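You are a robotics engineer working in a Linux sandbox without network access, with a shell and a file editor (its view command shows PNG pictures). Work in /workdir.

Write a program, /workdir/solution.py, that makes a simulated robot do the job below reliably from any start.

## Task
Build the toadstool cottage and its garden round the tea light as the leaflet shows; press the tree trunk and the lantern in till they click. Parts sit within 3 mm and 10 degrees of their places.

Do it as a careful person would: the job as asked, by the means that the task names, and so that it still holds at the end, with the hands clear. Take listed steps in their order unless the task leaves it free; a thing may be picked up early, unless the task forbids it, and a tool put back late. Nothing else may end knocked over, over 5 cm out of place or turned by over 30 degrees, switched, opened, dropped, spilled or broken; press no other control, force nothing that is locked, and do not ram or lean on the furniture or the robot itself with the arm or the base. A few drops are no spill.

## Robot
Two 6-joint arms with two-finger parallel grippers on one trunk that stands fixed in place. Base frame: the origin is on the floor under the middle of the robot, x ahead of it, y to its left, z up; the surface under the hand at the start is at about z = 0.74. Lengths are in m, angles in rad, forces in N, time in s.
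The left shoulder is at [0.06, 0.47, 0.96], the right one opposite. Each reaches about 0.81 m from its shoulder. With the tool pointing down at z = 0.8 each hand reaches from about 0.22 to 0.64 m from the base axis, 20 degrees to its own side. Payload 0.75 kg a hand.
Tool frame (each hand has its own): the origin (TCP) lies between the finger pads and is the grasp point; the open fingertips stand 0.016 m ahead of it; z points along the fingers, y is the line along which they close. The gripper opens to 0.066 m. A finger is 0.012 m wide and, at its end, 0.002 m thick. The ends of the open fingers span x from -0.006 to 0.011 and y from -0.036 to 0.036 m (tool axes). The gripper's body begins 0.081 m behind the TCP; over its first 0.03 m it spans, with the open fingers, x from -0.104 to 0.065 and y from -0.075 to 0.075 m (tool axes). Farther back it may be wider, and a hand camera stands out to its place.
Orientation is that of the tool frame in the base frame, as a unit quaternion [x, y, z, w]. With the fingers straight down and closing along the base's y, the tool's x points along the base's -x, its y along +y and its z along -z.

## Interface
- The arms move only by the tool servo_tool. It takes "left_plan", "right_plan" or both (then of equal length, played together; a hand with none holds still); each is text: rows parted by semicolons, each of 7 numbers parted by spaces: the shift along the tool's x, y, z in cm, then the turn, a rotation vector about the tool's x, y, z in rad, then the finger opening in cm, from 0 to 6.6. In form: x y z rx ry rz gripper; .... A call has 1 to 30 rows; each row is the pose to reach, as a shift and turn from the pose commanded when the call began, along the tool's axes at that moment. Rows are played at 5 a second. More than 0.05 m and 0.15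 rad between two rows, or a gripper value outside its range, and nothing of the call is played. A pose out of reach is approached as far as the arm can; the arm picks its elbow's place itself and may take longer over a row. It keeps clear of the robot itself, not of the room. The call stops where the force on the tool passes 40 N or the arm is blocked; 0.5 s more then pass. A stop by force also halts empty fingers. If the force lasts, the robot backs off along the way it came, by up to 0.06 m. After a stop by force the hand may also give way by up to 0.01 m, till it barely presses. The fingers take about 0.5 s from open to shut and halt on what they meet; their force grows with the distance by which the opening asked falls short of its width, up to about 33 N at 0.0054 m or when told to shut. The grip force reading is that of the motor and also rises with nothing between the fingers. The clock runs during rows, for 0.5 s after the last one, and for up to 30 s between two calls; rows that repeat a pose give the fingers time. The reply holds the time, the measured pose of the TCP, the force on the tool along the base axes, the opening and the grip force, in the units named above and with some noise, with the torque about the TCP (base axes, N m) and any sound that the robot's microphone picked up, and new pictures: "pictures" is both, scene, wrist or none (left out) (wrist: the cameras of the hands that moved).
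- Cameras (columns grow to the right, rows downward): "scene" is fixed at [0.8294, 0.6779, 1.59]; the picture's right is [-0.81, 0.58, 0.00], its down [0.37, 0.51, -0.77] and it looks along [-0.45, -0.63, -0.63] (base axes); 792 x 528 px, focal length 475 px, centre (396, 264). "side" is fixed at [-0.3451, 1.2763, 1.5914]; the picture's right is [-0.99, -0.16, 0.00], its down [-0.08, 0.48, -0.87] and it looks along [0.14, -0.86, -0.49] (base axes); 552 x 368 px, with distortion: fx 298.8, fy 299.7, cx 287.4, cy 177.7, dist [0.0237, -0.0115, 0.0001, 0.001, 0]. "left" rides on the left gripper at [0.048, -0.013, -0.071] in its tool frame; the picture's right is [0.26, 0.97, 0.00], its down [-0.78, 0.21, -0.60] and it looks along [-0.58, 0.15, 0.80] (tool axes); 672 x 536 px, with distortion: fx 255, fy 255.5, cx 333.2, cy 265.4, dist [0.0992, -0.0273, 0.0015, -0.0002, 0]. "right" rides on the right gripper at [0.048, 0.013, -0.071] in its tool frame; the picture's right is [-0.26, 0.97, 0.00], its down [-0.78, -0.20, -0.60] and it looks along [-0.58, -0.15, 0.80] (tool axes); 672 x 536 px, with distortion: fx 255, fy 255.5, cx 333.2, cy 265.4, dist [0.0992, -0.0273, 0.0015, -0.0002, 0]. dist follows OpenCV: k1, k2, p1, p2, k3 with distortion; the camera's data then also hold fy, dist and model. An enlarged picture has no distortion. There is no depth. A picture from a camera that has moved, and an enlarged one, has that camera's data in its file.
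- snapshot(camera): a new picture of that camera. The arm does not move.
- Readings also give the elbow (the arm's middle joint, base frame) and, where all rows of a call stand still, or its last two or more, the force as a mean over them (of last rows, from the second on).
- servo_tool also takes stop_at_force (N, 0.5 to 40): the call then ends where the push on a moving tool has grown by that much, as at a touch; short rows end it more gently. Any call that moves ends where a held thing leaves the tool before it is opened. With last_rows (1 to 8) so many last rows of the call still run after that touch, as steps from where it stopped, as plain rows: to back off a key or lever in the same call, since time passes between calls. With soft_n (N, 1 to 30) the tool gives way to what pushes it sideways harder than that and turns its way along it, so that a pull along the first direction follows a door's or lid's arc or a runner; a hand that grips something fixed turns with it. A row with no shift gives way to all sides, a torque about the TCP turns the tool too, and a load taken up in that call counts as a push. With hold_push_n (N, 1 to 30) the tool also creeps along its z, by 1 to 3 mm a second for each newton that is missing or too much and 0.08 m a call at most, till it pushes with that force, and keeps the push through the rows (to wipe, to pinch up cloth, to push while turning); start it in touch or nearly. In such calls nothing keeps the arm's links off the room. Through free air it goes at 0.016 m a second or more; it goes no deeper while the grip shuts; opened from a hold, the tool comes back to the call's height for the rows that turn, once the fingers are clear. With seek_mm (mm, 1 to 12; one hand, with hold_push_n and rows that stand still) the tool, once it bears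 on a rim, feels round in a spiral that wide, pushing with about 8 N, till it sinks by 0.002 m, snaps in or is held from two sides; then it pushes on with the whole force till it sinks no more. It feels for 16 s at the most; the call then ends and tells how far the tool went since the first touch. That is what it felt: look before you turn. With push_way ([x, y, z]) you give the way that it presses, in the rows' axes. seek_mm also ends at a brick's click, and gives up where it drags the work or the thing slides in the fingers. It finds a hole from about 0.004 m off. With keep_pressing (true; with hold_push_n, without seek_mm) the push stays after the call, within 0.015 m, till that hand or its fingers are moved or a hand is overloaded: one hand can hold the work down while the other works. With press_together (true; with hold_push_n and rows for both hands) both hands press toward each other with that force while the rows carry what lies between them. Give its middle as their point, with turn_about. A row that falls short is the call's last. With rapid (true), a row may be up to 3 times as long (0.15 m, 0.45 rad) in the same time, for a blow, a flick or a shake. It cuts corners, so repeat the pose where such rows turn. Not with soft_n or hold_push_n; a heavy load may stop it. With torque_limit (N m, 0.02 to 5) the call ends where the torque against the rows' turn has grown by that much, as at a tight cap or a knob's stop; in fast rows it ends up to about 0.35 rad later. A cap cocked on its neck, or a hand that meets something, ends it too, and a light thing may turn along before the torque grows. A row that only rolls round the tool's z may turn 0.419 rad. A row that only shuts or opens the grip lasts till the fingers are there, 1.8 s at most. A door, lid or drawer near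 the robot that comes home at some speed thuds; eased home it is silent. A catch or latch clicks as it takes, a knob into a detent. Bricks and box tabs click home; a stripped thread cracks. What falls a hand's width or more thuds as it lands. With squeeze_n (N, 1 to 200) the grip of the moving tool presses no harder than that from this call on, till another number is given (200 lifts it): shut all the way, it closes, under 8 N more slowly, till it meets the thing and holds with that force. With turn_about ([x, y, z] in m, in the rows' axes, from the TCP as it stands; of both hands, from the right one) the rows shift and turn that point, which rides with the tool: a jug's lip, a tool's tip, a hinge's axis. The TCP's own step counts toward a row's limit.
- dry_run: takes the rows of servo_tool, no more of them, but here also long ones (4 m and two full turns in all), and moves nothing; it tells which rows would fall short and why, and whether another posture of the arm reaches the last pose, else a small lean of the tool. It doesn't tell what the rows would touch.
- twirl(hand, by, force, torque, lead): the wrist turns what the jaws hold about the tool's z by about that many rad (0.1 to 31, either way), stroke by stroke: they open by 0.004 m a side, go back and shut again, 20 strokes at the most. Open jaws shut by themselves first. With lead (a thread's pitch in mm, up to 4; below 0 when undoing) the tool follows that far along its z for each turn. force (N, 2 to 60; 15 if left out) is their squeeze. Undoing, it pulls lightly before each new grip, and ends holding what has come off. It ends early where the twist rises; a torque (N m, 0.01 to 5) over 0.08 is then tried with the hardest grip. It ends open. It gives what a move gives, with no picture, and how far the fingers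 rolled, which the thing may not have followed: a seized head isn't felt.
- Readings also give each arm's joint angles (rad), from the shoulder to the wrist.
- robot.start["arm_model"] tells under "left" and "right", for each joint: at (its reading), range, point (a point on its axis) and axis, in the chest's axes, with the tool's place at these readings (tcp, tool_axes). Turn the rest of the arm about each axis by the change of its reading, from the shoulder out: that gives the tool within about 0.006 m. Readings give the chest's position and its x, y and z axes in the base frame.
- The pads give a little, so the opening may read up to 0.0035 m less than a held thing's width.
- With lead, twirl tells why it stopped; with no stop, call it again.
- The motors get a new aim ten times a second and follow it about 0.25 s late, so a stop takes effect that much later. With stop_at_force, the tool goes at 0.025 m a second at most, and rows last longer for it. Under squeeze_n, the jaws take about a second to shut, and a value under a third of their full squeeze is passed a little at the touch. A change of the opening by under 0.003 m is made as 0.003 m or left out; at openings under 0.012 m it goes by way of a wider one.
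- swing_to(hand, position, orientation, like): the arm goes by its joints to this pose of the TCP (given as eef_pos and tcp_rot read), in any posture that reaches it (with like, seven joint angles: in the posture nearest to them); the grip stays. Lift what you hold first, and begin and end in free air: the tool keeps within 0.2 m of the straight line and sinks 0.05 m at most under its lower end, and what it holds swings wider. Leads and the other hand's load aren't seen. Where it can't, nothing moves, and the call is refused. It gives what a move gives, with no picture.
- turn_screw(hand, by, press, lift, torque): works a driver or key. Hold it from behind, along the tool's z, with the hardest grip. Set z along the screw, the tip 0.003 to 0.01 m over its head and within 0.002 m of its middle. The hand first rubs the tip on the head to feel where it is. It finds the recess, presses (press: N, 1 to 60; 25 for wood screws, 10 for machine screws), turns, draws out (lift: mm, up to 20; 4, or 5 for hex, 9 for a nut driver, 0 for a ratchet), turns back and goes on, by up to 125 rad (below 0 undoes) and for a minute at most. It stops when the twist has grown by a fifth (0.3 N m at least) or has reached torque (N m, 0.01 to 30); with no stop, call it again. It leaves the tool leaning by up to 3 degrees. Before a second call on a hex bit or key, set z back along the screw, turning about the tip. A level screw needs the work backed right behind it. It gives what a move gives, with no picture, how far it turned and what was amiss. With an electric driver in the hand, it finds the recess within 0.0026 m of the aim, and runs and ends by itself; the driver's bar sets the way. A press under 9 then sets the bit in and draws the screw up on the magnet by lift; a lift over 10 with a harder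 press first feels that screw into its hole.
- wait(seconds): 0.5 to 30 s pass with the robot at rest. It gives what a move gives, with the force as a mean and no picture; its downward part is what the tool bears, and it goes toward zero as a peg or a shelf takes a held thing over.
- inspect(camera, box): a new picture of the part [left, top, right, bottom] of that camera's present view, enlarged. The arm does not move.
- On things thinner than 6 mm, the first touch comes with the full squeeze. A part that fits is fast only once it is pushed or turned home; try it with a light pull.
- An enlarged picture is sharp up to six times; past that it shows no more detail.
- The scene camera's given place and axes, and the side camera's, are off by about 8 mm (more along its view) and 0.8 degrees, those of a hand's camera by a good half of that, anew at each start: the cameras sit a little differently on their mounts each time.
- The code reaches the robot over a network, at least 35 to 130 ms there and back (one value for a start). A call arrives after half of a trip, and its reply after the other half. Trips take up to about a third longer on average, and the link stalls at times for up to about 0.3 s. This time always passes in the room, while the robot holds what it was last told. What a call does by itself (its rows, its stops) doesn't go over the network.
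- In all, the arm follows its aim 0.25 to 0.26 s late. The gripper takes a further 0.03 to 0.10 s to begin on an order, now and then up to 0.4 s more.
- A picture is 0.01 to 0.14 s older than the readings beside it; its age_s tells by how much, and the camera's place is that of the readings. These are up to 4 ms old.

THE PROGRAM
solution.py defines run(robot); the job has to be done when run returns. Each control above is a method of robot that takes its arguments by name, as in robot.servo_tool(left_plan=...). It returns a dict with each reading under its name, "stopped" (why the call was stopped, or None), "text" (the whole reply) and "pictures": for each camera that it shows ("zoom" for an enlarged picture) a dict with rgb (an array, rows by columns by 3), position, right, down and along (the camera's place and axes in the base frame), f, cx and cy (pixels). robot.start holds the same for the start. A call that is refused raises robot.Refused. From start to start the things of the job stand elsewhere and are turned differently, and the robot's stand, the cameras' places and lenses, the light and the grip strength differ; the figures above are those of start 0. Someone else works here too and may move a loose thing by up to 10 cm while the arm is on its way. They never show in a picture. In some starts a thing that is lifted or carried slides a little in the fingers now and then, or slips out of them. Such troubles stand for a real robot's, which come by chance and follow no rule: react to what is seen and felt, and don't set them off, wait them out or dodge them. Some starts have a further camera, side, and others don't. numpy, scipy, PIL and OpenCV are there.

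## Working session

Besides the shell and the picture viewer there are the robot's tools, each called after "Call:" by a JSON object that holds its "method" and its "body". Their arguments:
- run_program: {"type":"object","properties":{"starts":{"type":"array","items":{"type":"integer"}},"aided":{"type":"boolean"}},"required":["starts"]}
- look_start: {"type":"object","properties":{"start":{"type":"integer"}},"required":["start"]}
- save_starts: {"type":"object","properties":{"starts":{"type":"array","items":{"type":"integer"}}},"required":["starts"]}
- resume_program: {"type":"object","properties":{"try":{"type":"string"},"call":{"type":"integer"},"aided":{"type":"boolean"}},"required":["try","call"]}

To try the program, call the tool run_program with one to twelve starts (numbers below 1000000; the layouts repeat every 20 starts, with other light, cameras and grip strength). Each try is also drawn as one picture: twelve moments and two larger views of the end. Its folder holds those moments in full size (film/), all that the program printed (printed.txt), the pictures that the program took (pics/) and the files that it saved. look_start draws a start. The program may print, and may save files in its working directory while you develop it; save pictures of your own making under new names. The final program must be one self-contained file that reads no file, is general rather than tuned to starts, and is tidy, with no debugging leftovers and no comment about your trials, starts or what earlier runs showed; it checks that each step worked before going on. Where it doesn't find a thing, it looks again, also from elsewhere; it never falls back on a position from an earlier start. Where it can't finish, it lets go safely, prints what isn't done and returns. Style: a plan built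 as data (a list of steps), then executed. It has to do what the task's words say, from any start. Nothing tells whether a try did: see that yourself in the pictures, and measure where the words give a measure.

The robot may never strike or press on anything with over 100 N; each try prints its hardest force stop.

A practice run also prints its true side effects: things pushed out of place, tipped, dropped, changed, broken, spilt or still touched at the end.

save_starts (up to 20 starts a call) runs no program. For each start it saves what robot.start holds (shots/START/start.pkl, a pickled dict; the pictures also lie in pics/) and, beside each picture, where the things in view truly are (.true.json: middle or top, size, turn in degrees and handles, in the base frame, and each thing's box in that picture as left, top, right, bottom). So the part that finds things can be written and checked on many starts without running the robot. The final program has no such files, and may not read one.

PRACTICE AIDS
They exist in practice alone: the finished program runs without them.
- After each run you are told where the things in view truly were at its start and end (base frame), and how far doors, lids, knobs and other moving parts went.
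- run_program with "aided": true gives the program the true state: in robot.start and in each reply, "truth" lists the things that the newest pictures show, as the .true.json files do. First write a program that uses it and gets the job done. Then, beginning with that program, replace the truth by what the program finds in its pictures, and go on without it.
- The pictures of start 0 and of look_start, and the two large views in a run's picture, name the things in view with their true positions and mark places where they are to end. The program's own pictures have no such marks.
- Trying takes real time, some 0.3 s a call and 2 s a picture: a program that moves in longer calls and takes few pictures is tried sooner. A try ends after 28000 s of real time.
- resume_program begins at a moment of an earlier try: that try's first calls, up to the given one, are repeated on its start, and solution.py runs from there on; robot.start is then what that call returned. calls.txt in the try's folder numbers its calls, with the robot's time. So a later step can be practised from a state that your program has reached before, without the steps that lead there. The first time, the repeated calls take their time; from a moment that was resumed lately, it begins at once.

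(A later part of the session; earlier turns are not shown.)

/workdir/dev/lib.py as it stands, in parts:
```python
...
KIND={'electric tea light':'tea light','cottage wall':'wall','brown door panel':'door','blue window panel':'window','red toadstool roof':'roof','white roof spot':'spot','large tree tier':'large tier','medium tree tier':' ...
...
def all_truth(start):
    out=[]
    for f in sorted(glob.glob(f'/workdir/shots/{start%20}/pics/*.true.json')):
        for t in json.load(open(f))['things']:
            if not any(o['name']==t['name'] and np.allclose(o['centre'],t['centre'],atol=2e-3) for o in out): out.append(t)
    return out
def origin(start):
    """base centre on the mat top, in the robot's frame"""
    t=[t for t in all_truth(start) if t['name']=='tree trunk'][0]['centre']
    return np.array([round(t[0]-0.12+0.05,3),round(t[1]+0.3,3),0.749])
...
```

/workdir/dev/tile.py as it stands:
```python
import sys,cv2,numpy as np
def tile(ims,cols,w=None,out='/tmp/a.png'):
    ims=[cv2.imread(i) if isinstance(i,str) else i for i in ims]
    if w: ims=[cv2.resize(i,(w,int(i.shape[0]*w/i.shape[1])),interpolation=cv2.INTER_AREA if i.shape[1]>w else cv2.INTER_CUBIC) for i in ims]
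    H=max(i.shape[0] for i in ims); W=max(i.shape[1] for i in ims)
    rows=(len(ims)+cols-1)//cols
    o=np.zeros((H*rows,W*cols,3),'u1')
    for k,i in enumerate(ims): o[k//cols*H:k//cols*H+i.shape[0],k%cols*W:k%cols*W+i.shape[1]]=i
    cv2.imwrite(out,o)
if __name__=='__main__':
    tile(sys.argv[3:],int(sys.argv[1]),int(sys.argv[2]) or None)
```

```bash
cd /workdir && cat src/e_fit.py src/f_kinematics.py src/h_arm.py
```

```text
# ---------------------------------------------------------------- colours

MAT_COLOUR = np.array([138.0, 145.0, 155.0])
# least and most log brightness, log(red / green), log(green / blue), spread of these two
PAINTS = {
    "mat": (4.3, 5.5, -0.04, -0.055, 0.022), "table": (4.8, 5.55, 0.04, 0.14, 0.022),
    "white": (4.5, 5.8, -0.003, -0.003, 0.02), "stone": (4.5, 5.5, 0.02, 0.05, 0.02),
    "cream": (4.2, 5.8, 0.06, 0.095, 0.025), "dark": (0.0, 4.25, 0.0, 0.0, 0.06),
    "hole": (0.0, 4.1, 0.0, 0.15, 0.5),
    "lawn": (4.3, 5.4, -0.28, 0.42, 0.05), "blue": (3.9, 5.5, -0.29, -0.24, 0.06),
    "dark green": (3.7, 5.0, -0.53, 0.30, 0.07), "green": (3.7, 5.1, -0.50, 0.37, 0.07),
    "light green": (3.7, 5.1, -0.45, 0.42, 0.07), "red": (3.9, 5.1, 0.85, 0.05, 0.12),
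    "brown": (3.3, 4.95, 0.32, 0.21, 0.06), "flame": (4.3, 5.3, 0.25, 0.58, 0.1),
    "yellow": (4.2, 5.3, 0.13, 0.60, 0.09), "wood": (3.9, 5.4, 0.16, 0.22, 0.06), "rack": (4.2, 5.4, 0.26, 0.26, 0.05),
}


def tones(colours):
    logs = np.log(np.maximum(colours, 0) + np.float32(12))
    return logs.mean(-1), logs[..., 0] - logs[..., 1], logs[..., 1] - logs[..., 2]


def unlikeness(tone, paint):
    """How far these tones lie from the paint, in standard deviations."""
    light, warm, green = tone
    least, most, warm0, green0, spread = paint
    variance = spread ** 2 + (1.6 * np.exp(-light)) ** 2
    outside = np.maximum(np.maximum(least - light, light - most), 0) / 0.08
    return np.sqrt(((warm - warm0) ** 2 + (green - green0) ** 2) / variance + outside ** 2)


# ---------------------------------------------------------------- fitting shapes to pictures

@dataclass
class Edges:
    """The outline points of a body that a view can show, and the edges found near them."""
    points: np.ndarray
    outward: np.ndarray
    offset: np.ndarray      # of the edge from the point, along outward
    quality: np.ndarray     # from 0 to 1
    pixel: np.ndarray       # the size of a pixel there
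    owner: np.ndarray

    @property
    def support(self):
        return self.quality / (1 + (self.offset / np.hypot(0.35 * MM, 0.7 * self.pixel)) ** 4)


def find_edges(view, body, reach, others=(), spacing=5):
    seen = inverse(view.T) @ body.T
    if apply(seen, body.shape.centre)[2] < 0.02:
        return None
    points, outward, owner, _, _ = body.shape.outline(seen, spacing / view.focal[0])
    points, outward = apply(body.T, points), outward @ body.T[:3, :3].T
    clear = view.shows(view.project(points), 6) & ((points - view.eye) @ view.T[:3, 2] > 0.02)
    for other in [*others, *view.screens]:
        if other is not body and clear.any():
            clear[clear] = ~other.hides(view.eye, points[clear])
    if clear.sum() < 4:
        return None
    points, outward, owner = points[clear], outward[clear], owner[clear]
    pixels = view.project(points)
    along = unit(view.project(points + np.cross(outward, unit(points - view.eye)) * MM) - pixels)
    across = np.c_[along[:, 1], -along[:, 0]]
    gain = np.sum(across * (view.project(points + outward * MM) - pixels), 1) / MM
    across, gain = across * np.sign(gain)[:, None], np.maximum(np.abs(gain), 1)
    span = max(reach * np.median(gain), 2.5)
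    step = max(span / 12, 0.7)
    places = np.arange(-int(span / step) - 6, int(span / step) + 7) * step
    lines = pixels[:, None] + across[:, None] * places[:, None]
    image = view.blurred(step)
    profile = sum(sample(image, lines + along[:, None] * k * max(step, 1.5)) for k in (-1, 0, 1)) / 3 * view.balance
    tone = tones(profile)
    colours = body.shape.colours[owner]
    apart = unlikeness(tone, np.array([PAINTS[c] for c in colours]).T[..., None])
    count = len(places) - 10
    inner = sum(apart[:, k:k + count] for k in (1, 2, 3)) / 3
    outer = sum(apart[:, k:k + count] for k in (7, 8, 9)) / 3
    change = (profile[:, 6:-4] - profile[:, 4:-6])
    change = norm(change - 0.5 * change.mean(2, keepdims=True))
    contrast = change / (np.exp(tone[0][:, 5:-5]) + 40)
    peak = (change[:, 1:-1] > change[:, :-2]) & (change[:, 1:-1] >= change[:, 2:])
    painted = (0.25 + 0.75 * np.clip((outer - inner) / (1.5 + 0.5 * inner), -0.3, 1)) / (1 + (inner / 5) ** 4)
    quality = (painted * contrast ** 2 / (contrast ** 2 + 0.015 ** 2))[:, 1:-1] * peak
    rank = quality * (contrast[:, 1:-1] + 0.02) ** 0.3 / (1 + (places[6:-6] / span) ** 2)
    i, k = np.arange(len(points)), rank.argmax(1)
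    a, b, c = change[i, k], change[i, k + 1], change[i, k + 2]
    offset = places[k + 6] + step * np.clip(0.5 * (a - c) / np.minimum(a - 2 * b + c, -1e-6), -1, 1)
    middle = len(places) // 2
    in_view = (colours == "dark") | (unlikeness([t[:, middle - 3] for t in tone], PAINTS["dark"]) > 1.7) | (quality[i, k] > 0.3)
    return Edges(*(v[in_view] for v in (points, outward, offset / gain, quality[i, k], 1 / gain, owner)))


def edge_equations(edges, origin, reach):
    """Information and gradient for a step of the body about the origin."""
    noise = np.hypot(0.1 * MM, 0.35 * edges.pixel)
    weight = 0.2 * edges.quality / noise ** 2 / (1 + edges.offset ** 2 / (4 * noise ** 2 + (0.4 * reach) ** 2)) ** 2
    J = np.c_[np.cross(edges.points - origin, edges.outward), edges.outward]
    return J.T @ (J * weight[:, None]), J.T @ (weight * edges.offset)


@dataclass
class Fit:
    T: np.ndarray
    information: np.ndarray
    score: float            # the share of the outline that the pictures confirm
    count: int              # the number of outline points in view


def fit_body(shape, T, views, prior, reaches=(4, 2, 1, 0.6), others=(), expected=None, spacing=5):
    """Moves the shape from T till its outlines match the views; prior holds it to the expected pose."""
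    expected = T if expected is None else expected
    information, found = prior, []
    for reach in np.multiply(reaches, MM):
        body = Body(shape, T)
        found = [e for e in (find_edges(view, body, reach, others, spacing) for view in views) if e is not None]
        for shrink in (1.5, 1, 0.6):
            information, gradient = prior.copy(), prior @ difference(expected, T)
            for edges in found:
                more, pull = edge_equations(edges, T[:3, 3], reach * shrink)
                information, gradient = information + more, gradient + pull
            step = np.linalg.solve(information, gradient)
            for edges in found:
                edges.offset = edges.offset - np.sum((np.cross(step[:3], edges.points - T[:3, 3]) + step[3:]) * edges.outward, 1)
            T = nudged(T, step)
    count = sum(len(edges.points) for edges in found)
    return Fit(T, information, sum(edges.support.sum() for edges in found) / (count + 3), count)

# ---------------------------------------------------------------- kinematics
# An arm's six angles: waist, shoulder, elbow, forearm roll, wrist pitch, wrist roll.

UPPER_ARM, FOREARM, HAND = np.array([0.0595, 0.0, 0.3]), 0.3, 0.1998
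LOWEST = np.array([-3.054, -1.815, 0.035, -3.054, -1.833, -3.054])
HIGHEST = np.array([3.054, 1.222, 3.107, 3.054, 2.199, 3.054])
ENCODER_NOISE = 0.0006


def spin(axis, angles):
    """Rotations about y (axis 1) or z (axis 2) for an array of angles."""
    i, j = (2, 0) if axis == 1 else (0, 1)
    R = np.zeros(np.shape(angles) + (3, 3))
    R[..., axis, axis] = 1
    R[..., i, i] = R[..., j, j] = np.cos(angles)
    R[..., j, i] = np.sin(angles)
    R[..., i, j] = -R[..., j, i]
    return R


def chain(angles):
    """The tool's pose from the shoulder, and each joint's axis and a point on it."""
    frames, R = [], np.eye(3)
    for k, axis in enumerate((2, 1, 1, 2, 1, 2)):
        R = R @ spin(axis, angles[..., k])
        frames.append(R)
    elbow = frames[1] @ UPPER_ARM
    wrist = elbow + FOREARM * frames[2][..., 2]
    T = np.zeros(angles.shape[:-1] + (4, 4))
    T[..., :3, :3], T[..., :3, 3], T[..., 3, 3] = R, wrist + HAND * R[..., 2], 1
    axes = np.stack([frame[..., axis] for frame, axis in zip(frames, (2, 1, 1, 2, 1, 2))], -2)
    return T, axes, np.stack([0 * elbow, 0 * elbow, elbow, wrist, wrist, wrist], -2)


def forward(angles):
    return chain(angles)[0]


def backward(T):
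    """The angles that give the tool this pose from the shoulder, elbow up; nan where it is out of reach."""
    wrist = T[..., :3, 3] - HAND * T[..., :3, 2]
    upper, crook = norm(UPPER_ARM), np.arctan2(UPPER_ARM[0], UPPER_ARM[2])
    cosine = (norm(wrist) ** 2 - upper ** 2 - FOREARM ** 2) / (2 * upper * FOREARM)
    bend = np.arccos(np.where(np.abs(cosine) <= 1, cosine, np.nan))
    waist = np.arctan2(wrist[..., 1], wrist[..., 0])
    shoulder = (np.arctan2(norm(wrist[..., :2]), wrist[..., 2]) - crook
                - np.arctan2(FOREARM * np.sin(bend), upper + FOREARM * np.cos(bend)))
    M = np.swapaxes(spin(2, waist) @ spin(1, shoulder + bend + crook), -1, -2) @ T[..., :3, :3]
    return np.stack([waist, shoulder, bend + crook, np.arctan2(M[..., 1, 2], M[..., 0, 2]),
                     np.arccos(np.clip(M[..., 2, 2], -1, 1)), np.arctan2(M[..., 2, 1], -M[..., 2, 0])], -1)


def differences(T, T0):
    turns = T[..., :3, :3] @ np.swapaxes(T0[..., :3, :3], -1, -2)
    vectors = Rotation.from_matrix(turns.reshape(-1, 3, 3)).as_rotvec().reshape(turns.shape[:-1])
    return np.concatenate([vectors, T[..., :3, 3] - T0[..., :3, 3]], -1)


@dataclass
class Sighting:
    """A camera's pose as the grid gave it, with the arm's readings."""
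    angles: np.ndarray
    T: np.ndarray
    information: np.ndarray
    placed: bool = False    # whether it is known in which cell of the grid it lies


class Calibration:
    """Learns from located pictures where an arm's tool and camera truly are at given readings.

    Parameters: steps of the shoulder's pose and of the camera's mount, offsets of the joints, their sag under weight.
    """
    DOUBT = np.r_[0.02, 0.02, 0.06, 0.02, 0.02, 0.02, [0.008] * 3, 0.005, 0.005, 0.008, 1e-4, [0.05] * 5, [0.01] * 4]

    def __init__(self, shoulder, mount):
        self.given = pose(p=shoulder), mount
        self.values = np.zeros(len(self.DOUBT))
        self.covariance = np.diag(self.DOUBT ** 2)
        self.samples = []

    @property
    def shoulder(self):
        return nudged(self.given[0], self.values[:6])

    @property
    def mount(self):
        return nudged(self.given[1], self.values[6:12])

    @staticmethod
    def slack(values, angles):
        T, axes, points = chain(angles)
        weight = T[..., :3, 3] - 0.1 * T[..., :3, 2]
        levers = -np.cross(axes, weight[..., None, :] - points)[..., 2]
        return values[12:18] + np.r_[0, values[18:] * (1, 1, 3, 3), 0] * levers

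    def tool(self, angles, values=None):
        values = self.values if values is None else values
        return nudged(self.given[0], values[:6]) @ forward(angles + self.slack(values, angles))

    def camera(self, angles, values=None):
        values = self.values if values is None else values
        return self.tool(angles, values) @ nudged(self.given[1], values[6:12])

    def angles(self, tool):
        """The readings at which the tool has this pose in the world."""
        true = backward(inverse(self.shoulder) @ tool)
        return true - self.slack(self.values, true - self.slack(self.values, true))

    def slopes(self, angles):
        """The camera's poses and their derivatives by the parameters and by the readings."""
        T, h = self.camera(angles), 1e-5
        by_values = [self.camera(angles, self.values + step) for step in h * np.eye(len(self.values))]
        by_angles = [self.camera(angles + step) for step in h * np.eye(6)]
        J = np.moveaxis(differences(np.array(by_values + by_angles), T), 0, -1) / h
        return T, J[..., :-6], J[..., -6:]

    @staticmethod
    def scatter(by_angles):
        return ENCODER_NOISE ** 2 * by_angles @ np.swapaxes(by_angles, -1, -2) + np.linalg.inv(certainty(0.0004, 0.15 * MM))

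    def expect(self, angles):
        """The camera's pose at these readings and its covariance."""
        T, by_values, by_angles = self.slopes(angles)
        return T, by_values @ self.covariance @ by_values.T + self.scatter(by_angles)

    def cells(self, angles, T, information):
        """The whole cells that a pose found from the grid has to be shifted by, or None if that can't be told yet."""
        expected, covariance = self.expect(angles)
        miss, covariance = difference(T, expected), covariance + np.linalg.inv(information + certainty(1.0, 1.0))
        sure, flat = [0, 1, 2, 5], [3, 4]
        gain = covariance[np.ix_(flat, sure)] @ np.linalg.inv(covariance[np.ix_(sure, sure)])
        doubt = np.sqrt(np.diag(covariance[np.ix_(flat, flat)] - gain @ covariance[np.ix_(sure, flat)]))
        shift = (gain @ miss[sure] - miss[flat]) / CELL
        first = not any(sample.placed for sample in self.samples)
        if first or (doubt.max() < 1.3 * MM and np.abs(shift - np.round(shift)).max() < 0.35):
            return np.r_[np.round(shift) * CELL, 0]
        return None

    def learn(self, sample):
        """Takes in a picture, and places it and earlier ones on the grid as soon as their cells are certain."""
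        self.samples = [s for s in self.samples if np.abs(s.angles - sample.angles).max() > 0.05][-120:] + [sample]
        for waiting in [s for s in self.samples if not s.placed][::-1][:6]:
            shift = self.cells(waiting.angles, waiting.T, waiting.information)
            if shift is not None:
                waiting.T, waiting.placed = shifted(waiting.T, shift), True
            if shift is not None or waiting is sample:
                self.solve()

    def solve(self):
        angles, seen = np.array([s.angles for s in self.samples]), np.array([s.T for s in self.samples])
        covariances = np.array([np.linalg.inv(s.information + certainty(1.0, 1.0))
                                + np.diag([0, 0, 0, 1.0, 1.0, 0]) * (not s.placed) for s in self.samples])
        for _ in range(3 if len(angles) < 12 else 1):
            T, J, by_angles = self.slopes(angles)
            miss = differences(seen, T)[..., None]
            weights = np.linalg.inv(covariances + self.scatter(by_angles))
            if len(angles) >= 12:
                weights /= np.maximum(np.swapaxes(miss, 1, 2) @ weights @ miss / 25, 1)
            weighted = np.swapaxes(J, 1, 2) @ weights
            self.covariance = np.linalg.inv((weighted @ J).sum(0) + np.diag(self.DOUBT ** -2))
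            self.values = self.values + self.covariance @ ((weighted @ miss).sum(0)[:, 0] - self.values / self.DOUBT ** 2)

# ---------------------------------------------------------------- an arm and its camera

MAT_HEIGHT = 0.749                  # above the floor, roughly
WIDE_OPEN = 66 * MM
ROW_SHIFT, ROW_TURN, MOST_ROWS = 0.04, 0.13, 30


def leaning(azimuth, tilt, roll=0.0):
    """The tool's axes when it points down, leaning toward the azimuth, with its camera behind at no roll."""
    return spin(2, azimuth) @ spin(1, -np.asarray(tilt)) @ np.diag([-1.0, 1.0, -1.0]) @ spin(2, roll)


def eased(path, pace=1.0):
    """Rows of angles along a polygon of angles, speeding up and slowing down gently."""
    path = np.array(path)
    fine = np.vstack([np.linspace(a, b, 12)[1:] for a, b in zip(path, path[1:])])
    fine = np.vstack([path[0], fine])
    steps = differences(forward(fine[1:]), forward(fine[:-1]))
    length = np.r_[0, np.cumsum(np.maximum(norm(steps[:, :3]) / ROW_TURN, norm(steps[:, 3:]) / ROW_SHIFT) / pace + 1e-9)]
    count = int(np.ceil(length[-1])) + 2
    speeds = np.minimum(np.minimum(np.arange(1, count + 1), np.arange(count, 0, -1)), 3)
    while length[-1] * speeds.max() / speeds.sum() > 1:
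        speeds = np.insert(speeds, len(speeds) // 2, speeds.max())
    stations = np.cumsum(speeds) / speeds.sum() * length[-1]
    return np.array([np.interp(stations, length, column) for column in fine.T]).T


class Arm:
    def __init__(self, robot, side):
        self.robot, self.side = robot, side
        self.sign = 1 if side == "right" else -1
        self.socket = np.array([0.06, -0.47 * self.sign, 0.96])     # the shoulder as the robot itself reckons
        self.read(robot.start)
        self.aim, self.aim_known, self.span = self.angles.copy(), False, WIDE_OPEN
        tool = pose(Rotation.from_quat(robot.start[side + "_tcp_rot"]).as_matrix(), robot.start[side + "_eef_pos"])
        mount = inverse(tool) @ given_pose(robot.start["pictures"][side])
        self.calibration = Calibration(self.socket - MAT_HEIGHT * UP, mount)
        self.mat_colours = []

    def read(self, reply):
        q = reply[self.side + "_joint angles"]
        self.angles = np.array([self.sign * q[0], q[1], q[3], self.sign * q[4], q[5], self.sign * q[6]])
        self.opening = reply[self.side + "_opening"]
        self.force = np.array(reply[self.side + "_ft_force"])
        self.reply = reply
        return reply

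    def swing(self, aim):
        """Goes by the joints to an aim that is given outright, after which the arm's aim is known again."""
        T, a = shifted(forward(aim), self.socket), aim
        self.read(self.robot.swing_to(hand=self.side, position=T[:3, 3].tolist(),
                                      orientation=Rotation.from_matrix(T[:3, :3]).as_quat().tolist(),
                                      like=[self.sign * a[0], a[1], 0.0, a[2], self.sign * a[3], a[4], self.sign * a[5]]))
        self.aim, self.aim_known = np.array(aim), not self.reply["stopped"]

    def play(self, aims, span=None, **options):
        """Plays rows of aims, with the fingers asked to this span. Tells whether it got through."""
        self.span = self.span if span is None else span
        aims = np.array(aims)
        for part in np.array_split(aims, -(-len(aims) // MOST_ROWS)):
            steps = differences(inverse(forward(self.aim)) @ forward(part), np.eye(4))
            rows = np.c_[steps[:, 3:] * 100, steps[:, :3], np.full(len(part), self.span * 100)]
            plan = "; ".join(" ".join(f"{v:.5f}" for v in row) for row in rows)
            self.read(self.robot.servo_tool(**{self.side + "_plan": plan}, **options))
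            self.aim = part[-1]
            if self.reply["stopped"]:
                self.aim, self.aim_known = self.angles.copy(), False
                return False
        return True

    def look(self):
        """A picture from the hand, located by the grid as far as that shows."""
        if self.side not in self.reply.get("pictures", {}) or self.reply is self.robot.start:
            self.play([self.aim], pictures="wrist")
        picture = self.reply["pictures"].pop(self.side)
        expected, covariance = self.calibration.expect(self.angles)
        view = View(picture, expected)
        doubt = np.sqrt(np.diag(covariance))
        found = fit_grid(view, (3 * doubt[:3].max() + 0.01, 3 * doubt[5] + 2 * MM))
        view.sighting = None
        if found:
            T, information, colour = found
            view.sighting = Sighting(self.angles, T, information)
            self.calibration.learn(view.sighting)
            self.mat_colours.append(colour)
            expected, covariance = self.calibration.expect(self.angles)
            if view.sighting.placed:
                prior = np.linalg.inv(covariance)
                view.T = nudged(expected, np.linalg.solve(prior + information, information @ difference(view.sighting.T, expected)))
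        if self.mat_colours:
            view.balance = MAT_COLOUR / np.median(self.mat_colours[:20], axis=0)
        self.view = view
        return view

    def enlarge(self, points, border=1.25):
        """An enlarged picture round these points, from where the last picture was taken."""
        view = self.view
        pixels = view.project(np.reshape(points, (-1, 3)))
        middle, extent = (pixels.min(0) + pixels.max(0)) / 2, np.ptp(pixels, axis=0) * border
        size = view.size * np.clip((extent / view.size).max(), 1 / 6, 1)
        corner = np.clip(middle - size / 2, 0, view.size - size)
        box = np.r_[corner, corner + size].round().astype(int).tolist()
        close = View(self.robot.inspect(camera=self.side, box=box)["pictures"]["zoom"], view.T)
        close.balance, close.screens = view.balance, view.screens
        return close
```

```bash
cd /workdir && cat dev/lib.py dev/logs.py dev/x_log.py dev/mk.py dev/dims2.py dev/fingers.py; echo -----; cat /tmp/common.py; echo ----; cat /tmp/exp.py; ls runs runs/009_start0 shots/0
```

```text
"""loads the src modules into one namespace"""
import glob,sys,os,pickle,json,time
sys.path.insert(0,'/workdir/dev')
for _f in sorted(glob.glob('/workdir/src/*.py')): exec(compile(open(_f).read(),_f,'exec'))
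from tile import tile
import logs
np.set_printoptions(precision=2,suppress=True,linewidth=200)
KIND={'electric tea light':'tea light','cottage wall':'wall','brown door panel':'door','blue window panel':'window','red toadstool roof':'roof','white roof spot':'spot','large tree tier':'large tier','medium tree tier':'medium tier','small tree tier':'small tier','white fence':'fence','tree trunk':'trunk'}
def truth(start): return json.load(open(f'/workdir/shots/{start%20}/pics/000_scene.true.json'))['things']
def all_truth(start):
    out=[]
    for f in sorted(glob.glob(f'/workdir/shots/{start%20}/pics/*.true.json')):
        for t in json.load(open(f))['things']:
            if not any(o['name']==t['name'] and np.allclose(o['centre'],t['centre'],atol=2e-3) for o in out): out.append(t)
    return out
def origin(start):
    """base centre on the mat top, in the robot's frame"""
    t=[t for t in all_truth(start) if t['name']=='tree trunk'][0]['centre']
    return np.array([round(t[0]-0.12+0.05,3),round(t[1]+0.3,3),0.749])
def truth_pose(t,o):
    k=KIND[t['name']]; yaw=t['yaw']*DEG+(np.pi/2 if k in('wall','window','fence') else -np.pi/2 if k=='door' else 0)
    return k,pose(rot_z(yaw),np.r_[t['centre'][:2],t['foot_top_z'][0]]-o)
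def upright(v,P,size,px=400):
    P=np.array(P,float); z=P-v.eye; d=norm(z); z/=d; x=np.cross(z,UP) if abs(z[2])<0.97 else np.cross(np.cross(z,[0,-1.,0]),z); x=unit(x); y=np.cross(z,x)
    w=View(dict(rgb=np.zeros((px,px,3),'u1'),f=px*d/size,cx=px/2,cy=px/2),pose(np.c_[x,y,z],v.eye))
    uv=np.stack(np.meshgrid(np.arange(px),np.arange(px)),-1).reshape(-1,2)
    w.rgb=sample(v.rgb,v.project(w.eye+w.rays(uv)).reshape(px,px,2),cv2.INTER_CUBIC); w.balance=v.balance; return w
def draw(v,bodies,im=None,col=(0,255,0),r=7,sp=5):
    im=v.rgb[:,:,::-1].copy() if im is None else im
    for b in bodies:
        P=b.shape.outline(inverse(v.T)@b.T,sp/v.focal[0])[0]
        for p in v.project(apply(b.T,P)): cv2.circle(im,tuple(np.int32(p*8)),r,col,-1,cv2.LINE_AA,3)
    return im
def closeups():
    V=pickle.load(open('/workdir/dev/V.pkl','rb')); o=origin(0)
    return [(n,side,View(logs.rgb(dict(p)),shifted(T,-o))) for n,side,p,T in V]
def show_edges(v,b,others=(),reach=1e-3,px=380,size=None,label=None):
    w=upright(v,b.centre,size or b.shape.radius*2.1,px); im=w.rgb[:,:,::-1].copy(); e=find_edges(v,b,reach,others)
    if e is not None:
        for p,q,s,ql in zip(w.project(e.points),w.project(e.points+e.outward*e.offset[:,None]),e.support,e.quality):
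            cv2.circle(im,tuple(np.int32(p*8)),9,(0,255,0) if s>0.5 else (0,200,255) if s>0.25 else (0,0,255) if ql>0.25 else (255,0,255),-1,cv2.LINE_AA,3)
            if ql>0.25: cv2.line(im,tuple(np.int32(p*8)),tuple(np.int32(q*8)),(255,255,0),1,cv2.LINE_AA,3)
    if label is not None: cv2.putText(im,str(label),(5,20),0,0.6,(0,0,255),2)
    return im
import pickle, glob, cv2, numpy as np, os
def load(run):
    """list of (n,name,kw,reply) with picture paths attached"""
    out=[]; f=open(f'/workdir/runs/{run}/log.pkl','rb')
    try:
        while 1: out.append(pickle.load(f))
    except EOFError: pass
    files=sorted(glob.glob(f'/workdir/runs/{run}/pics/*.png'))
    groups={}
    for p in files:
        b=os.path.basename(p)[:-4].split('_'); groups.setdefault(int(b[0]),{})[b[1]]=p
    gs=[groups[k] for k in sorted(groups)]; i=0
    for rec in out:
        d=rec[3]
        if d['pictures']:
            while set(gs[i])!=set(d['pictures']): i+=1
            for c in d['pictures']: d['pictures'][c]['path']=gs[i][c]
            i+=1
    return out
def rgb(p):
    p['rgb']=cv2.imread(p['path'])[:,:,::-1].copy(); return p
def notes(run):
    out=[]; f=open(f'/workdir/runs/{run}/notes.pkl','rb')
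    try:
        while 1: out.append(pickle.load(f))
    except EOFError: pass
    return out

import pickle, time
class Logged:
    def __init__(s,robot):
        s.robot=robot; s.start=robot.start; s.Refused=robot.Refused; s.f=open('log.pkl','wb'); s.n=0; s.put('start',{},robot.start,0)
    def put(s,name,kw,r,dt):
        d={k:v for k,v in r.items() if k!='pictures'}
        d['pictures']={c:{a:b for a,b in p.items() if a!='rgb'} for c,p in (r.get('pictures') or {}).items()}
        pickle.dump((s.n,name,kw,d,dt),s.f); s.f.flush(); s.n+=1
    def __getattr__(s,name):
        def call(**kw):
            t=time.time(); r=getattr(s.robot,name)(**kw); s.put(name,kw,r,time.time()-t); return r
        return call
def note(robot,tag,**data):
    with open('notes.pkl','ab') as f: pickle.dump((robot.n-1,tag,data),f)
np.set_printoptions(precision=2,suppress=True,linewidth=200)
import glob,sys
src=''.join(open(f).read() for f in sorted(glob.glob('/workdir/src/*.py')))
if len(sys.argv)>1: src+=open('/workdir/dev/x_log.py').read()+''.join(open(f).read() for f in sys.argv[1:])
open('/workdir/solution.py','w').write(src); compile(src,'s','exec'); print(len(src.splitlines()),'lines')
from lib import *
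def fitdims(make,theta,groups,prior,reaches=(4,2.5,1.5,1,0.7,0.5,0.5,0.5),fixed=(),sigma=1.5,others=lambda v:(),view_sigma=0.15e-3):
    """groups: list of [views,T]; make(view,**dims) gives the pieces"""
    names=list(theta); th=np.array([theta[n] for n in names],float); th0=th.copy(); free=[i for i,n in enumerate(names) if n not in fixed]; nf=len(free)
    T0=[g[1].copy() for g in groups]; nv=sum(len(g[0]) for g in groups); dv=np.zeros((nv,3))
    for it,rc in enumerate(reaches):
        n=nf+6*len(groups)+3*nv; H=np.zeros((n,n)); b=np.zeros(n); stats=[]; iv=0; bodies=[]; cache={}
        for gi,(views,T) in enumerate(groups):
            for v in views:
                key=getattr(v,'opening',0)
                if key not in cache:
                    S=Shape(make(v,**dict(zip(names,th)))); cache[key]=S,[(np.vstack([p.points for p in make(v,**dict(zip(names,th+0.01*np.eye(len(th))[i])))])*MM-S.points)/0.01 for i in free]
                S,dS=cache[key]; body=Body(S,shifted(T,dv[iv])); bodies.append((v,body)); e=find_edges(v,body,rc*MM,others(v)); iv+=1
                if e is None: continue
                P,Nn,own,bes,(f,s,sh)=S.outline(inverse(v.T)@body.T,5/v.focal[0]); idx=norm(e.points[:,None]-apply(body.T,P)).argmin(1); f,s,sh,Nn=f[idx],s[idx],sh[idx],Nn[idx]
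                J=np.zeros((len(idx),n))
                for k,d in enumerate(dS): J[:,k]=((d[f]*(1-sh)[:,None]+d[s]*sh[:,None])*Nn).sum(1)
                o=nf+6*gi; J[:,o:o+3]=np.cross(e.points-body.T[:3,3],e.outward); J[:,o+3:o+6]=e.outward; o=nf+6*len(groups)+3*(iv-1); J[:,o:o+3]=e.outward
                w=e.quality/(1+(e.offset/(rc*0.7e-3))**2)**2/(0.3e-3)**2; H+=J.T@(J*w[:,None]); b+=J.T@(w*e.offset); stats.append(e.offset[e.quality>0.3])
        pw=1/sigma**2 if it>0 else 1e4; H[range(nf),range(nf)]+=pw; b[:nf]+=pw*(th0-th)[free]*(it>0)
        for gi in range(len(groups)): o=nf+6*gi; H[o:o+6,o:o+6]+=prior; b[o:o+6]+=prior@difference(T0[gi],groups[gi][1])
        o=nf+6*len(groups); H[o:,o:]+=np.eye(3*nv)/view_sigma**2; b[o:]-=dv.ravel()/view_sigma**2
        dx=np.linalg.solve(H,b); th[free]+=dx[:nf]; dv+=dx[o:].reshape(-1,3)
        for gi in range(len(groups)): groups[gi][1]=nudged(groups[gi][1],dx[nf+6*gi:][:6])
    r=np.concatenate(stats); print('dims',{n:round(float(t),2) for n,t in zip(names,th)},'mad %.3f'%(1.48e3*np.median(abs(r))),'view shifts %.2f'%(abs(dv).max()*1e3))
    for g,T in zip(groups,T0): print('   pose change',difference(g[1],T)*np.r_[[57.3]*3,[1e3]*3])
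    return bodies
from lib import *
N=logs.notes('009_start0'); L=logs.load('009_start0')
OWN=[];OTH=[]
for n,t,d in N:
    if t in('own','other'):
        z=View(logs.rgb(dict(L[n][3]['pictures']['zoom'])),inverse(d['tool'])@d['T']); w=View(logs.rgb(dict(list(L[n-1][3]['pictures'].values())[0])),z.T) if L[n-1][3]['pictures'] else None
        z.balance=d['balance']; z.opening=d['opening']; z.side=d['side']; z.raw=w
        (OWN if t=='own' else OTH).append(z)
def bright(v): return cv2.LUT(v.rgb[:,:,::-1].copy(),((np.arange(256)/255)**0.55*255).astype('u1'))
SV={s:[] for s in('left','right')}
for n,t,d in N:
    if t=='survey' and d['placed']: v=View(logs.rgb(dict(L[n][3]['pictures'][d['side']])),d['T']); v.balance=OWN[0 if d['side']=='left' else -1].balance; SV[d['side']].append(v)
BASE={}
for s in SV:
    f=fit_body(SHAPES['base'],pose(p=[0.525,0,0]),SV[s],certainty([0.001,0.001,0.1],[0.02,0.02,0.001]),(14,8,4,2,1)); BASE[s]=f.T[:3,3]
sh=np.round((BASE['left']-BASE['right'])/CELL)*CELL
OTH=[]
for n,t,d in N:
    if t=='other':
        z=View(logs.rgb(dict(L[n][3]['pictures']['zoom'])),inverse(d['tool'])@shifted(d['T'],sh)); z.balance=d['balance']; z.opening=d['opening']; OTH.append(z)
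-----
SURVEY=[(0.36,0.22,0.24,0,10,0),(0.33,0.33,0.17,-10,25,-50),(0.45,0.36,0.22,30,20,60),(0.47,0.22,0.15,0,45,0),(0.44,0.12,0.20,-60,30,30),
        (0.52,0.15,0.22,-30,15,-80),(0.36,0.08,0.15,-80,40,0),(0.30,0.15,0.22,-20,0,-40),(0.42,0.28,0.14,-100,35,20),(0.50,0.30,0.20,60,15,-30),(0.30,0.30,0.2,60,20,0)]
def rest(arm): return np.array([0.0,-0.3,1.85,0.0,1.4,0.0])
def survey(robot,arm):
    arm.look(); arm.swing(arm.angles+[0,-0.01,0,0,0,0])
    for x,y,z,az,tilt,roll in SURVEY:
        m=-arm.sign; T=pose(leaning(m*az*DEG,tilt*DEG,m*roll*DEG),np.array([x,m*y,z+MAT_HEIGHT])-arm.socket); a=backward(T)
        ok=arm.play([*eased([arm.aim,a]),a]); v=arm.look(); note(robot,'survey',side=arm.side,T=v.T,aim=arm.aim,angles=arm.angles,placed=v.sighting and v.sighting.placed)
        print(arm.side,ok,v.sighting and v.sighting.placed,(arm.aim-arm.angles)*1e3)
    arm.play(eased([arm.aim,rest(arm)]))
def start(robot):
    arms=[Arm(robot,s) for s in('left','right')]
    arms[1].swing(arms[1].angles+[0,-0.01,0,0,0,0]); arms[1].play(eased([arms[1].aim,rest(arms[1])]))
    for arm in arms: survey(robot,arm)
    return arms
def true_angles(arm): return arm.calibration.angles(arm.view.T@inverse(arm.calibration.mount))
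def goto(arm,T,hold=1,**kw):
    a=arm.calibration.angles(T)+[0,-0.01,0.002,0,0,0]; return arm.play([*eased([arm.aim,a])]+[a]*hold,**kw)
----
def run(robot):
    robot=Logged(robot); arm=Arm(robot,'right'); arm.swing(arm.angles+[0,-0.01,0,0,0,0]); rng=np.random.default_rng(0)
    for name,a0 in (('A',[0.7,0.6,1.5,-0.17,0.38,0.18]),('B',[0.5,0.45,1.6,0.5,0.9,0.18])):
        a=np.array(a0); arm.play([*eased([arm.aim,a]),a,a]); T0=forward(a); Rw=rot_z(a[0]); last=[None]
        def go(ps,tag):
            arm.play([backward(shifted(T0,Rw@p*MM)) for p in ps],pictures='wrist'); pic=arm.reply['pictures']['right']
            v=View(pic,shifted(given_pose(pic),[0,0,-0.749])); r=fit_grid(v,(0.06,0.01)); tool=r[0]@inverse(arm.calibration.mount)
            p=tool[:3,3]-(T0[:3,3]+Rw@ps[-1]*MM); last[0]=p if last[0] is None else last[0]; d=p-last[0]; d[:2]=(d[:2]+0.005)%0.01-0.005
            note(robot,'t',name=name,mode=tag,cmd=ps[-1],err=d@Rw*1e3,q=(arm.angles-arm.aim)*1e3,rot=turn_vector(T0[:3,:3].T@tool[:3,:3])*1e3)
        for back,tag in(([0,6,22],'up'),([6,6,22],'out'),([-6,6,22],'in')):
            for k in range(9):
                p=rng.uniform(-1,1,3); b=p+back; go([b,b,b]+list(np.linspace(b,p,7)[1:])+[p,p],tag)
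        for d,tag in(([0,-0.3,0],'tan'),([0.3,0,0],'rad'),([0,0,-0.7],'down')):
            for k in range(12): p=p+d; go([p,p],tag)
runs:
002_start1
003_start0
004_start0
005_start0
005_start1
005_start2
006_start0
007_start0
008_start0
008_start7
009_start0
010_start0
011_start0

runs/009_start0:
calls.txt
film
film.png
log.pkl
notes.pkl
pics
printed.txt
solution.py

shots/0:
pics
start.pkl
```

View /workdir/start0/pics/000_scene.png

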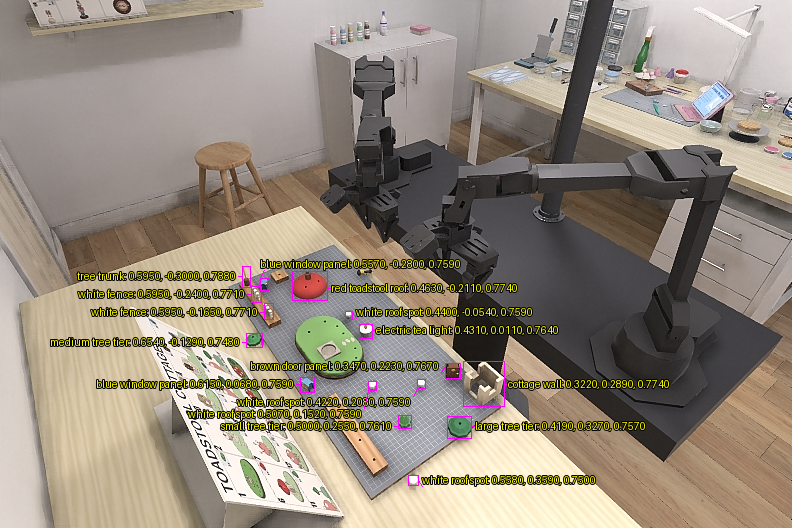

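```bash
cd /workdir && ls runs/009_start0/pics | head -40; cat shots/0/pics/000_scene.true.json | head -c 1500; echo; python - <<'E'
import sys; sys.path.insert(0,'dev')
from lib import *
for s in range(20):
    o=origin(s); print(s,o[:2],' '.join(f"{KIND[t['name']].replace(' tier','').replace('tea ','')}({t['centre'][0]*1e3:.0f},{t['centre'][1]*1e3:.0f})" for t in all_truth(s) if t['name'] in KIND and KIND[t['name']] not in('fence','trunk','small tier')))
E
```

```text
000_left.json
000_left.png
000_right.json
000_right.png
000_scene.json
000_scene.png
000_side.json
000_side.png
003_left.json
003_left.png
007_left.json
007_left.png
010_left.json
010_left.png
012_left.json
012_left.png
015_left.json
015_left.png
018_left.json
018_left.png
021_left.json
021_left.png
024_left.json
024_left.png
027_left.json
027_left.png
030_left.json
030_left.png
034_left.json
034_left.png
037_left.json
037_left.png
039_right.json
039_right.png
043_right.json
043_right.png
046_right.json
046_right.png
048_right.json
048_right.png
{"time_s": 0.0, "things": [{"name": "electric tea light", "centre": [0.431, 0.011, 0.764], "size": [0.03, 0.03, 0.031], "yaw": -13.0, "tilt": 0, "foot_top_z": [0.749, 0.78], "box": [359, 324, 372, 338]}, {"name": "cottage wall", "centre": [0.322, 0.289, 0.774], "size": [0.056, 0.056, 0.05], "yaw": 92.0, "tilt": 0, "foot_top_z": [0.749, 0.799], "box": [463, 361, 504, 406]}, {"name": "brown door panel", "centre": [0.347, 0.223, 0.767], "size": [0.028, 0.014, 0.036], "yaw": 145.0, "tilt": 0, "foot_top_z": [0.749, 0.784], "box": [445, 363, 460, 378]}, {"name": "blue window panel", "centre": [0.615, 0.068, 0.759], "size": [0.026, 0.014, 0.02], "yaw": 107.0, "tilt": 0, "foot_top_z": [0.749, 0.769], "box": [300, 377, 314, 392]}, {"name": "blue window panel", "centre": [0.557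, -0.28, 0.759], "size": [0.026, 0.014, 0.02], "yaw": -125.0, "tilt": 0, "foot_top_z": [0.749, 0.769], "box": [260, 278, 269, 290]}, {"name": "red toadstool roof", "centre": [0.463, -0.211, 0.774], "size": [0.092, 0.092, 0.05], "yaw": -133.0, "tilt": 0, "foot_top_z": [0.749, 0.799], "box": [292, 271, 327, 300]}, {"name": "white roof spot", "centre": [0.558, 0.359, 0.75], "size": [0.017, 0.017, 0.02], "yaw": 164.0, "tilt": 0, "foot_top_z": [0.74, 0.76], "box": [408, 475, 418, 485]}, {"name": "white roof spot", "centre": [0.422, 0.208, 0.759], "size": [0.017, 0.017, 0.02], "yaw": -104.0, "tilt": 0, "foot_top_z": [0.749, 0.769], "box": [417, 379, 425, 388]}, {"name": "white roof spot", "centre": [0.44, -0.054, 0.759
0 [0.53 0.  ] light(431,11) wall(322,289) door(347,223) window(615,68) window(557,-280) roof(463,-211) spot(558,359) spot(422,208) spot(440,-54) spot(507,152) large(419,327) medium(654,-129)
1 [ 0.47 -0.1 ] light(338,-346) wall(439,88) door(315,-272) window(612,102) window(272,38) roof(450,-285) spot(335,202) spot(311,246) spot(338,74) spot(387,-7) large(470,224) medium(477,-450)
2 [0.57 0.  ] light(484,337) wall(381,283) door(500,-311) window(536,206) window(431,-172) roof(435,-76) spot(506,267) spot(592,161) spot(620,328) spot(417,20) large(404,200) medium(443,-348)
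3 [0.53 0.05] light(333,248) wall(505,215) door(323,-177) window(631,221) window(428,253) roof(458,-132) spot(459,350) spot(343,81) spot(550,353) spot(324,127) large(640,350) medium(415,-276)
4 [0.53 0.05] light(344,141) wall(656,362) door(350,336) window(316,202) window(395,18) roof(436,-287) spot(420,264) spot(631,115) spot(313,290) spot(640,183) large(408,187) medium(342,8)
5 [0.53 0.  ] light(627,-114) wall(356,30) door(335,158) window(563,330) window(303,-123) roof(481,-188) spot(633,91) spot(320,303) spot(629,136) spot(424,15) large(472,313) medium(358,-166)
6 [0.53 0.  ] light(303,262) wall(332,9) door(633,-183) window(441,135) window(423,-331) roof(500,-185) spot(348,285) spot(508,338) spot(644,-95) spot(425,74) large(434,308) medium(341,-171)
7 [0.47 0.05] light(268,-181) wall(599,251) door(472,209) window(299,207) window(369,80) roof(464,-153) spot(387,163) spot(488,366) spot(597,37) spot(371,352) large(396,286) medium(337,-259)
8 [0.47 0.  ] light(384,-140) wall(455,165) door(379,243) window(309,225) window(338,166) roof(350,-227) spot(600,202) spot(443,331) spot(578,116) spot(587,274) large(268,89) medium(600,-290)
9 [0.57 0.  ] light(472,-48) wall(475,252) door(373,211) window(384,141) window(366,-8) roof(481,-181) spot(477,349) spot(618,347) spot(699,214) spot(616,236) large(399,272) medium(487,-292)
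10 [0.53 0.  ] light(630,-77) wall(449,151) door(421,-120) window(322,106) window(332,-99) roof(369,-285) spot(584,348) spot(494,331) spot(357,334) spot(346,172) large(416,20) medium(663,-172)
11 [ 0.47 -0.1 ] light(273,-38) wall(455,65) door(288,-206) window(290,153) window(378,-2) roof(450,-285) spot(353,177) spot(480,200) spot(381,87) spot(485,235) large(601,259) medium(600,-177)
12 [0.53 0.  ] light(304,234) wall(641,341) door(380,-199) window(382,194) window(420,-321) roof(488,-164) spot(621,135) spot(441,99) spot(576,153) spot(542,343) large(401,309) medium(417,-51)
13 [0.53 0.  ] light(323,182) wall(483,184) door(398,122) window(327,-131) window(370,-144) roof(471,-196) spot(654,113) spot(427,279) spot(316,224) spot(521,309) large(367,311) medium(309,-22)
14 [ 0.47 -0.05] light(616,-130) wall(385,254) door(381,64) window(456,163) window(372,-138) roof(452,-216) spot(486,267) spot(547,306) spot(450,90) spot(371,-55) large(274,196) medium(273,-112)
15 [0.53 0.  ] light(305,-164) wall(658,270) door(427,272) window(535,-131) window(484,198) roof(516,-213) spot(450,304) spot(329,149) spot(541,198) spot(644,-105) large(536,351) medium(400,52)
16 [0.53 0.05] light(386,401) wall(537,362) door(348,-35) window(337,125) window(410,-170) roof(500,-135) spot(417,321) spot(367,239) spot(638,277) spot(434,-51) large(400,41) medium(457,-250)
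17 [0.53 0.05] light(305,167) wall(387,215) door(506,231) window(447,293) window(320,-267) roof(500,-135) spot(377,120) spot(301,301) spot(424,24) spot(475,173) large(458,364) medium(387,-87)
18 [0.53 0.  ] light(376,-286) wall(332,152) door(454,162) window(632,158) window(361,24) roof(473,-192) spot(614,251) spot(313,38) spot(393,143) spot(420,322) large(431,237) medium(308,-117)
19 [0.53 0.05] light(619,160) wall(631,40) door(566,242) window(656,285) window(301,11) roof(450,-181) spot(475,404) spot(324,215) spot(500,267) spot(309,158) large(420,281) medium(514,-289)
```

```bash
cd /workdir && cat dev/tile.py; python - <<'E'
import sys; sys.path.insert(0,'dev')
from lib import *
fs=[f'runs/009_start0/pics/{n}.png' for n in ('007_left','015_left','021_left','043_right','048_right','046_right')]
cv2.imwrite('/tmp/a.png',tile([cv2.imread(f) for f in fs],3))
E
```

```text
import sys,cv2,numpy as np
def tile(ims,cols,w=None,out='/tmp/a.png'):
    ims=[cv2.imread(i) if isinstance(i,str) else i for i in ims]
    if w: ims=[cv2.resize(i,(w,int(i.shape[0]*w/i.shape[1])),interpolation=cv2.INTER_AREA if i.shape[1]>w else cv2.INTER_CUBIC) for i in ims]
    H=max(i.shape[0] for i in ims); W=max(i.shape[1] for i in ims)
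    rows=(len(ims)+cols-1)//cols
    o=np.zeros((H*rows,W*cols,3),'u1')
    for k,i in enumerate(ims): o[k//cols*H:k//cols*H+i.shape[0],k%cols*W:k%cols*W+i.shape[1]]=i
    cv2.imwrite(out,o)
if __name__=='__main__':
    tile(sys.argv[3:],int(sys.argv[1]),int(sys.argv[2]) or None)Traceback (most recent call last):
  File "<stdin>", line 4, in <module>
cv2.error: OpenCV(4.12.0) /io/opencv/modules/imgcodecs/src/loadsave.cpp:1146: error: (-215:Assertion failed) !_img.empty() in function 'imwrite'
```

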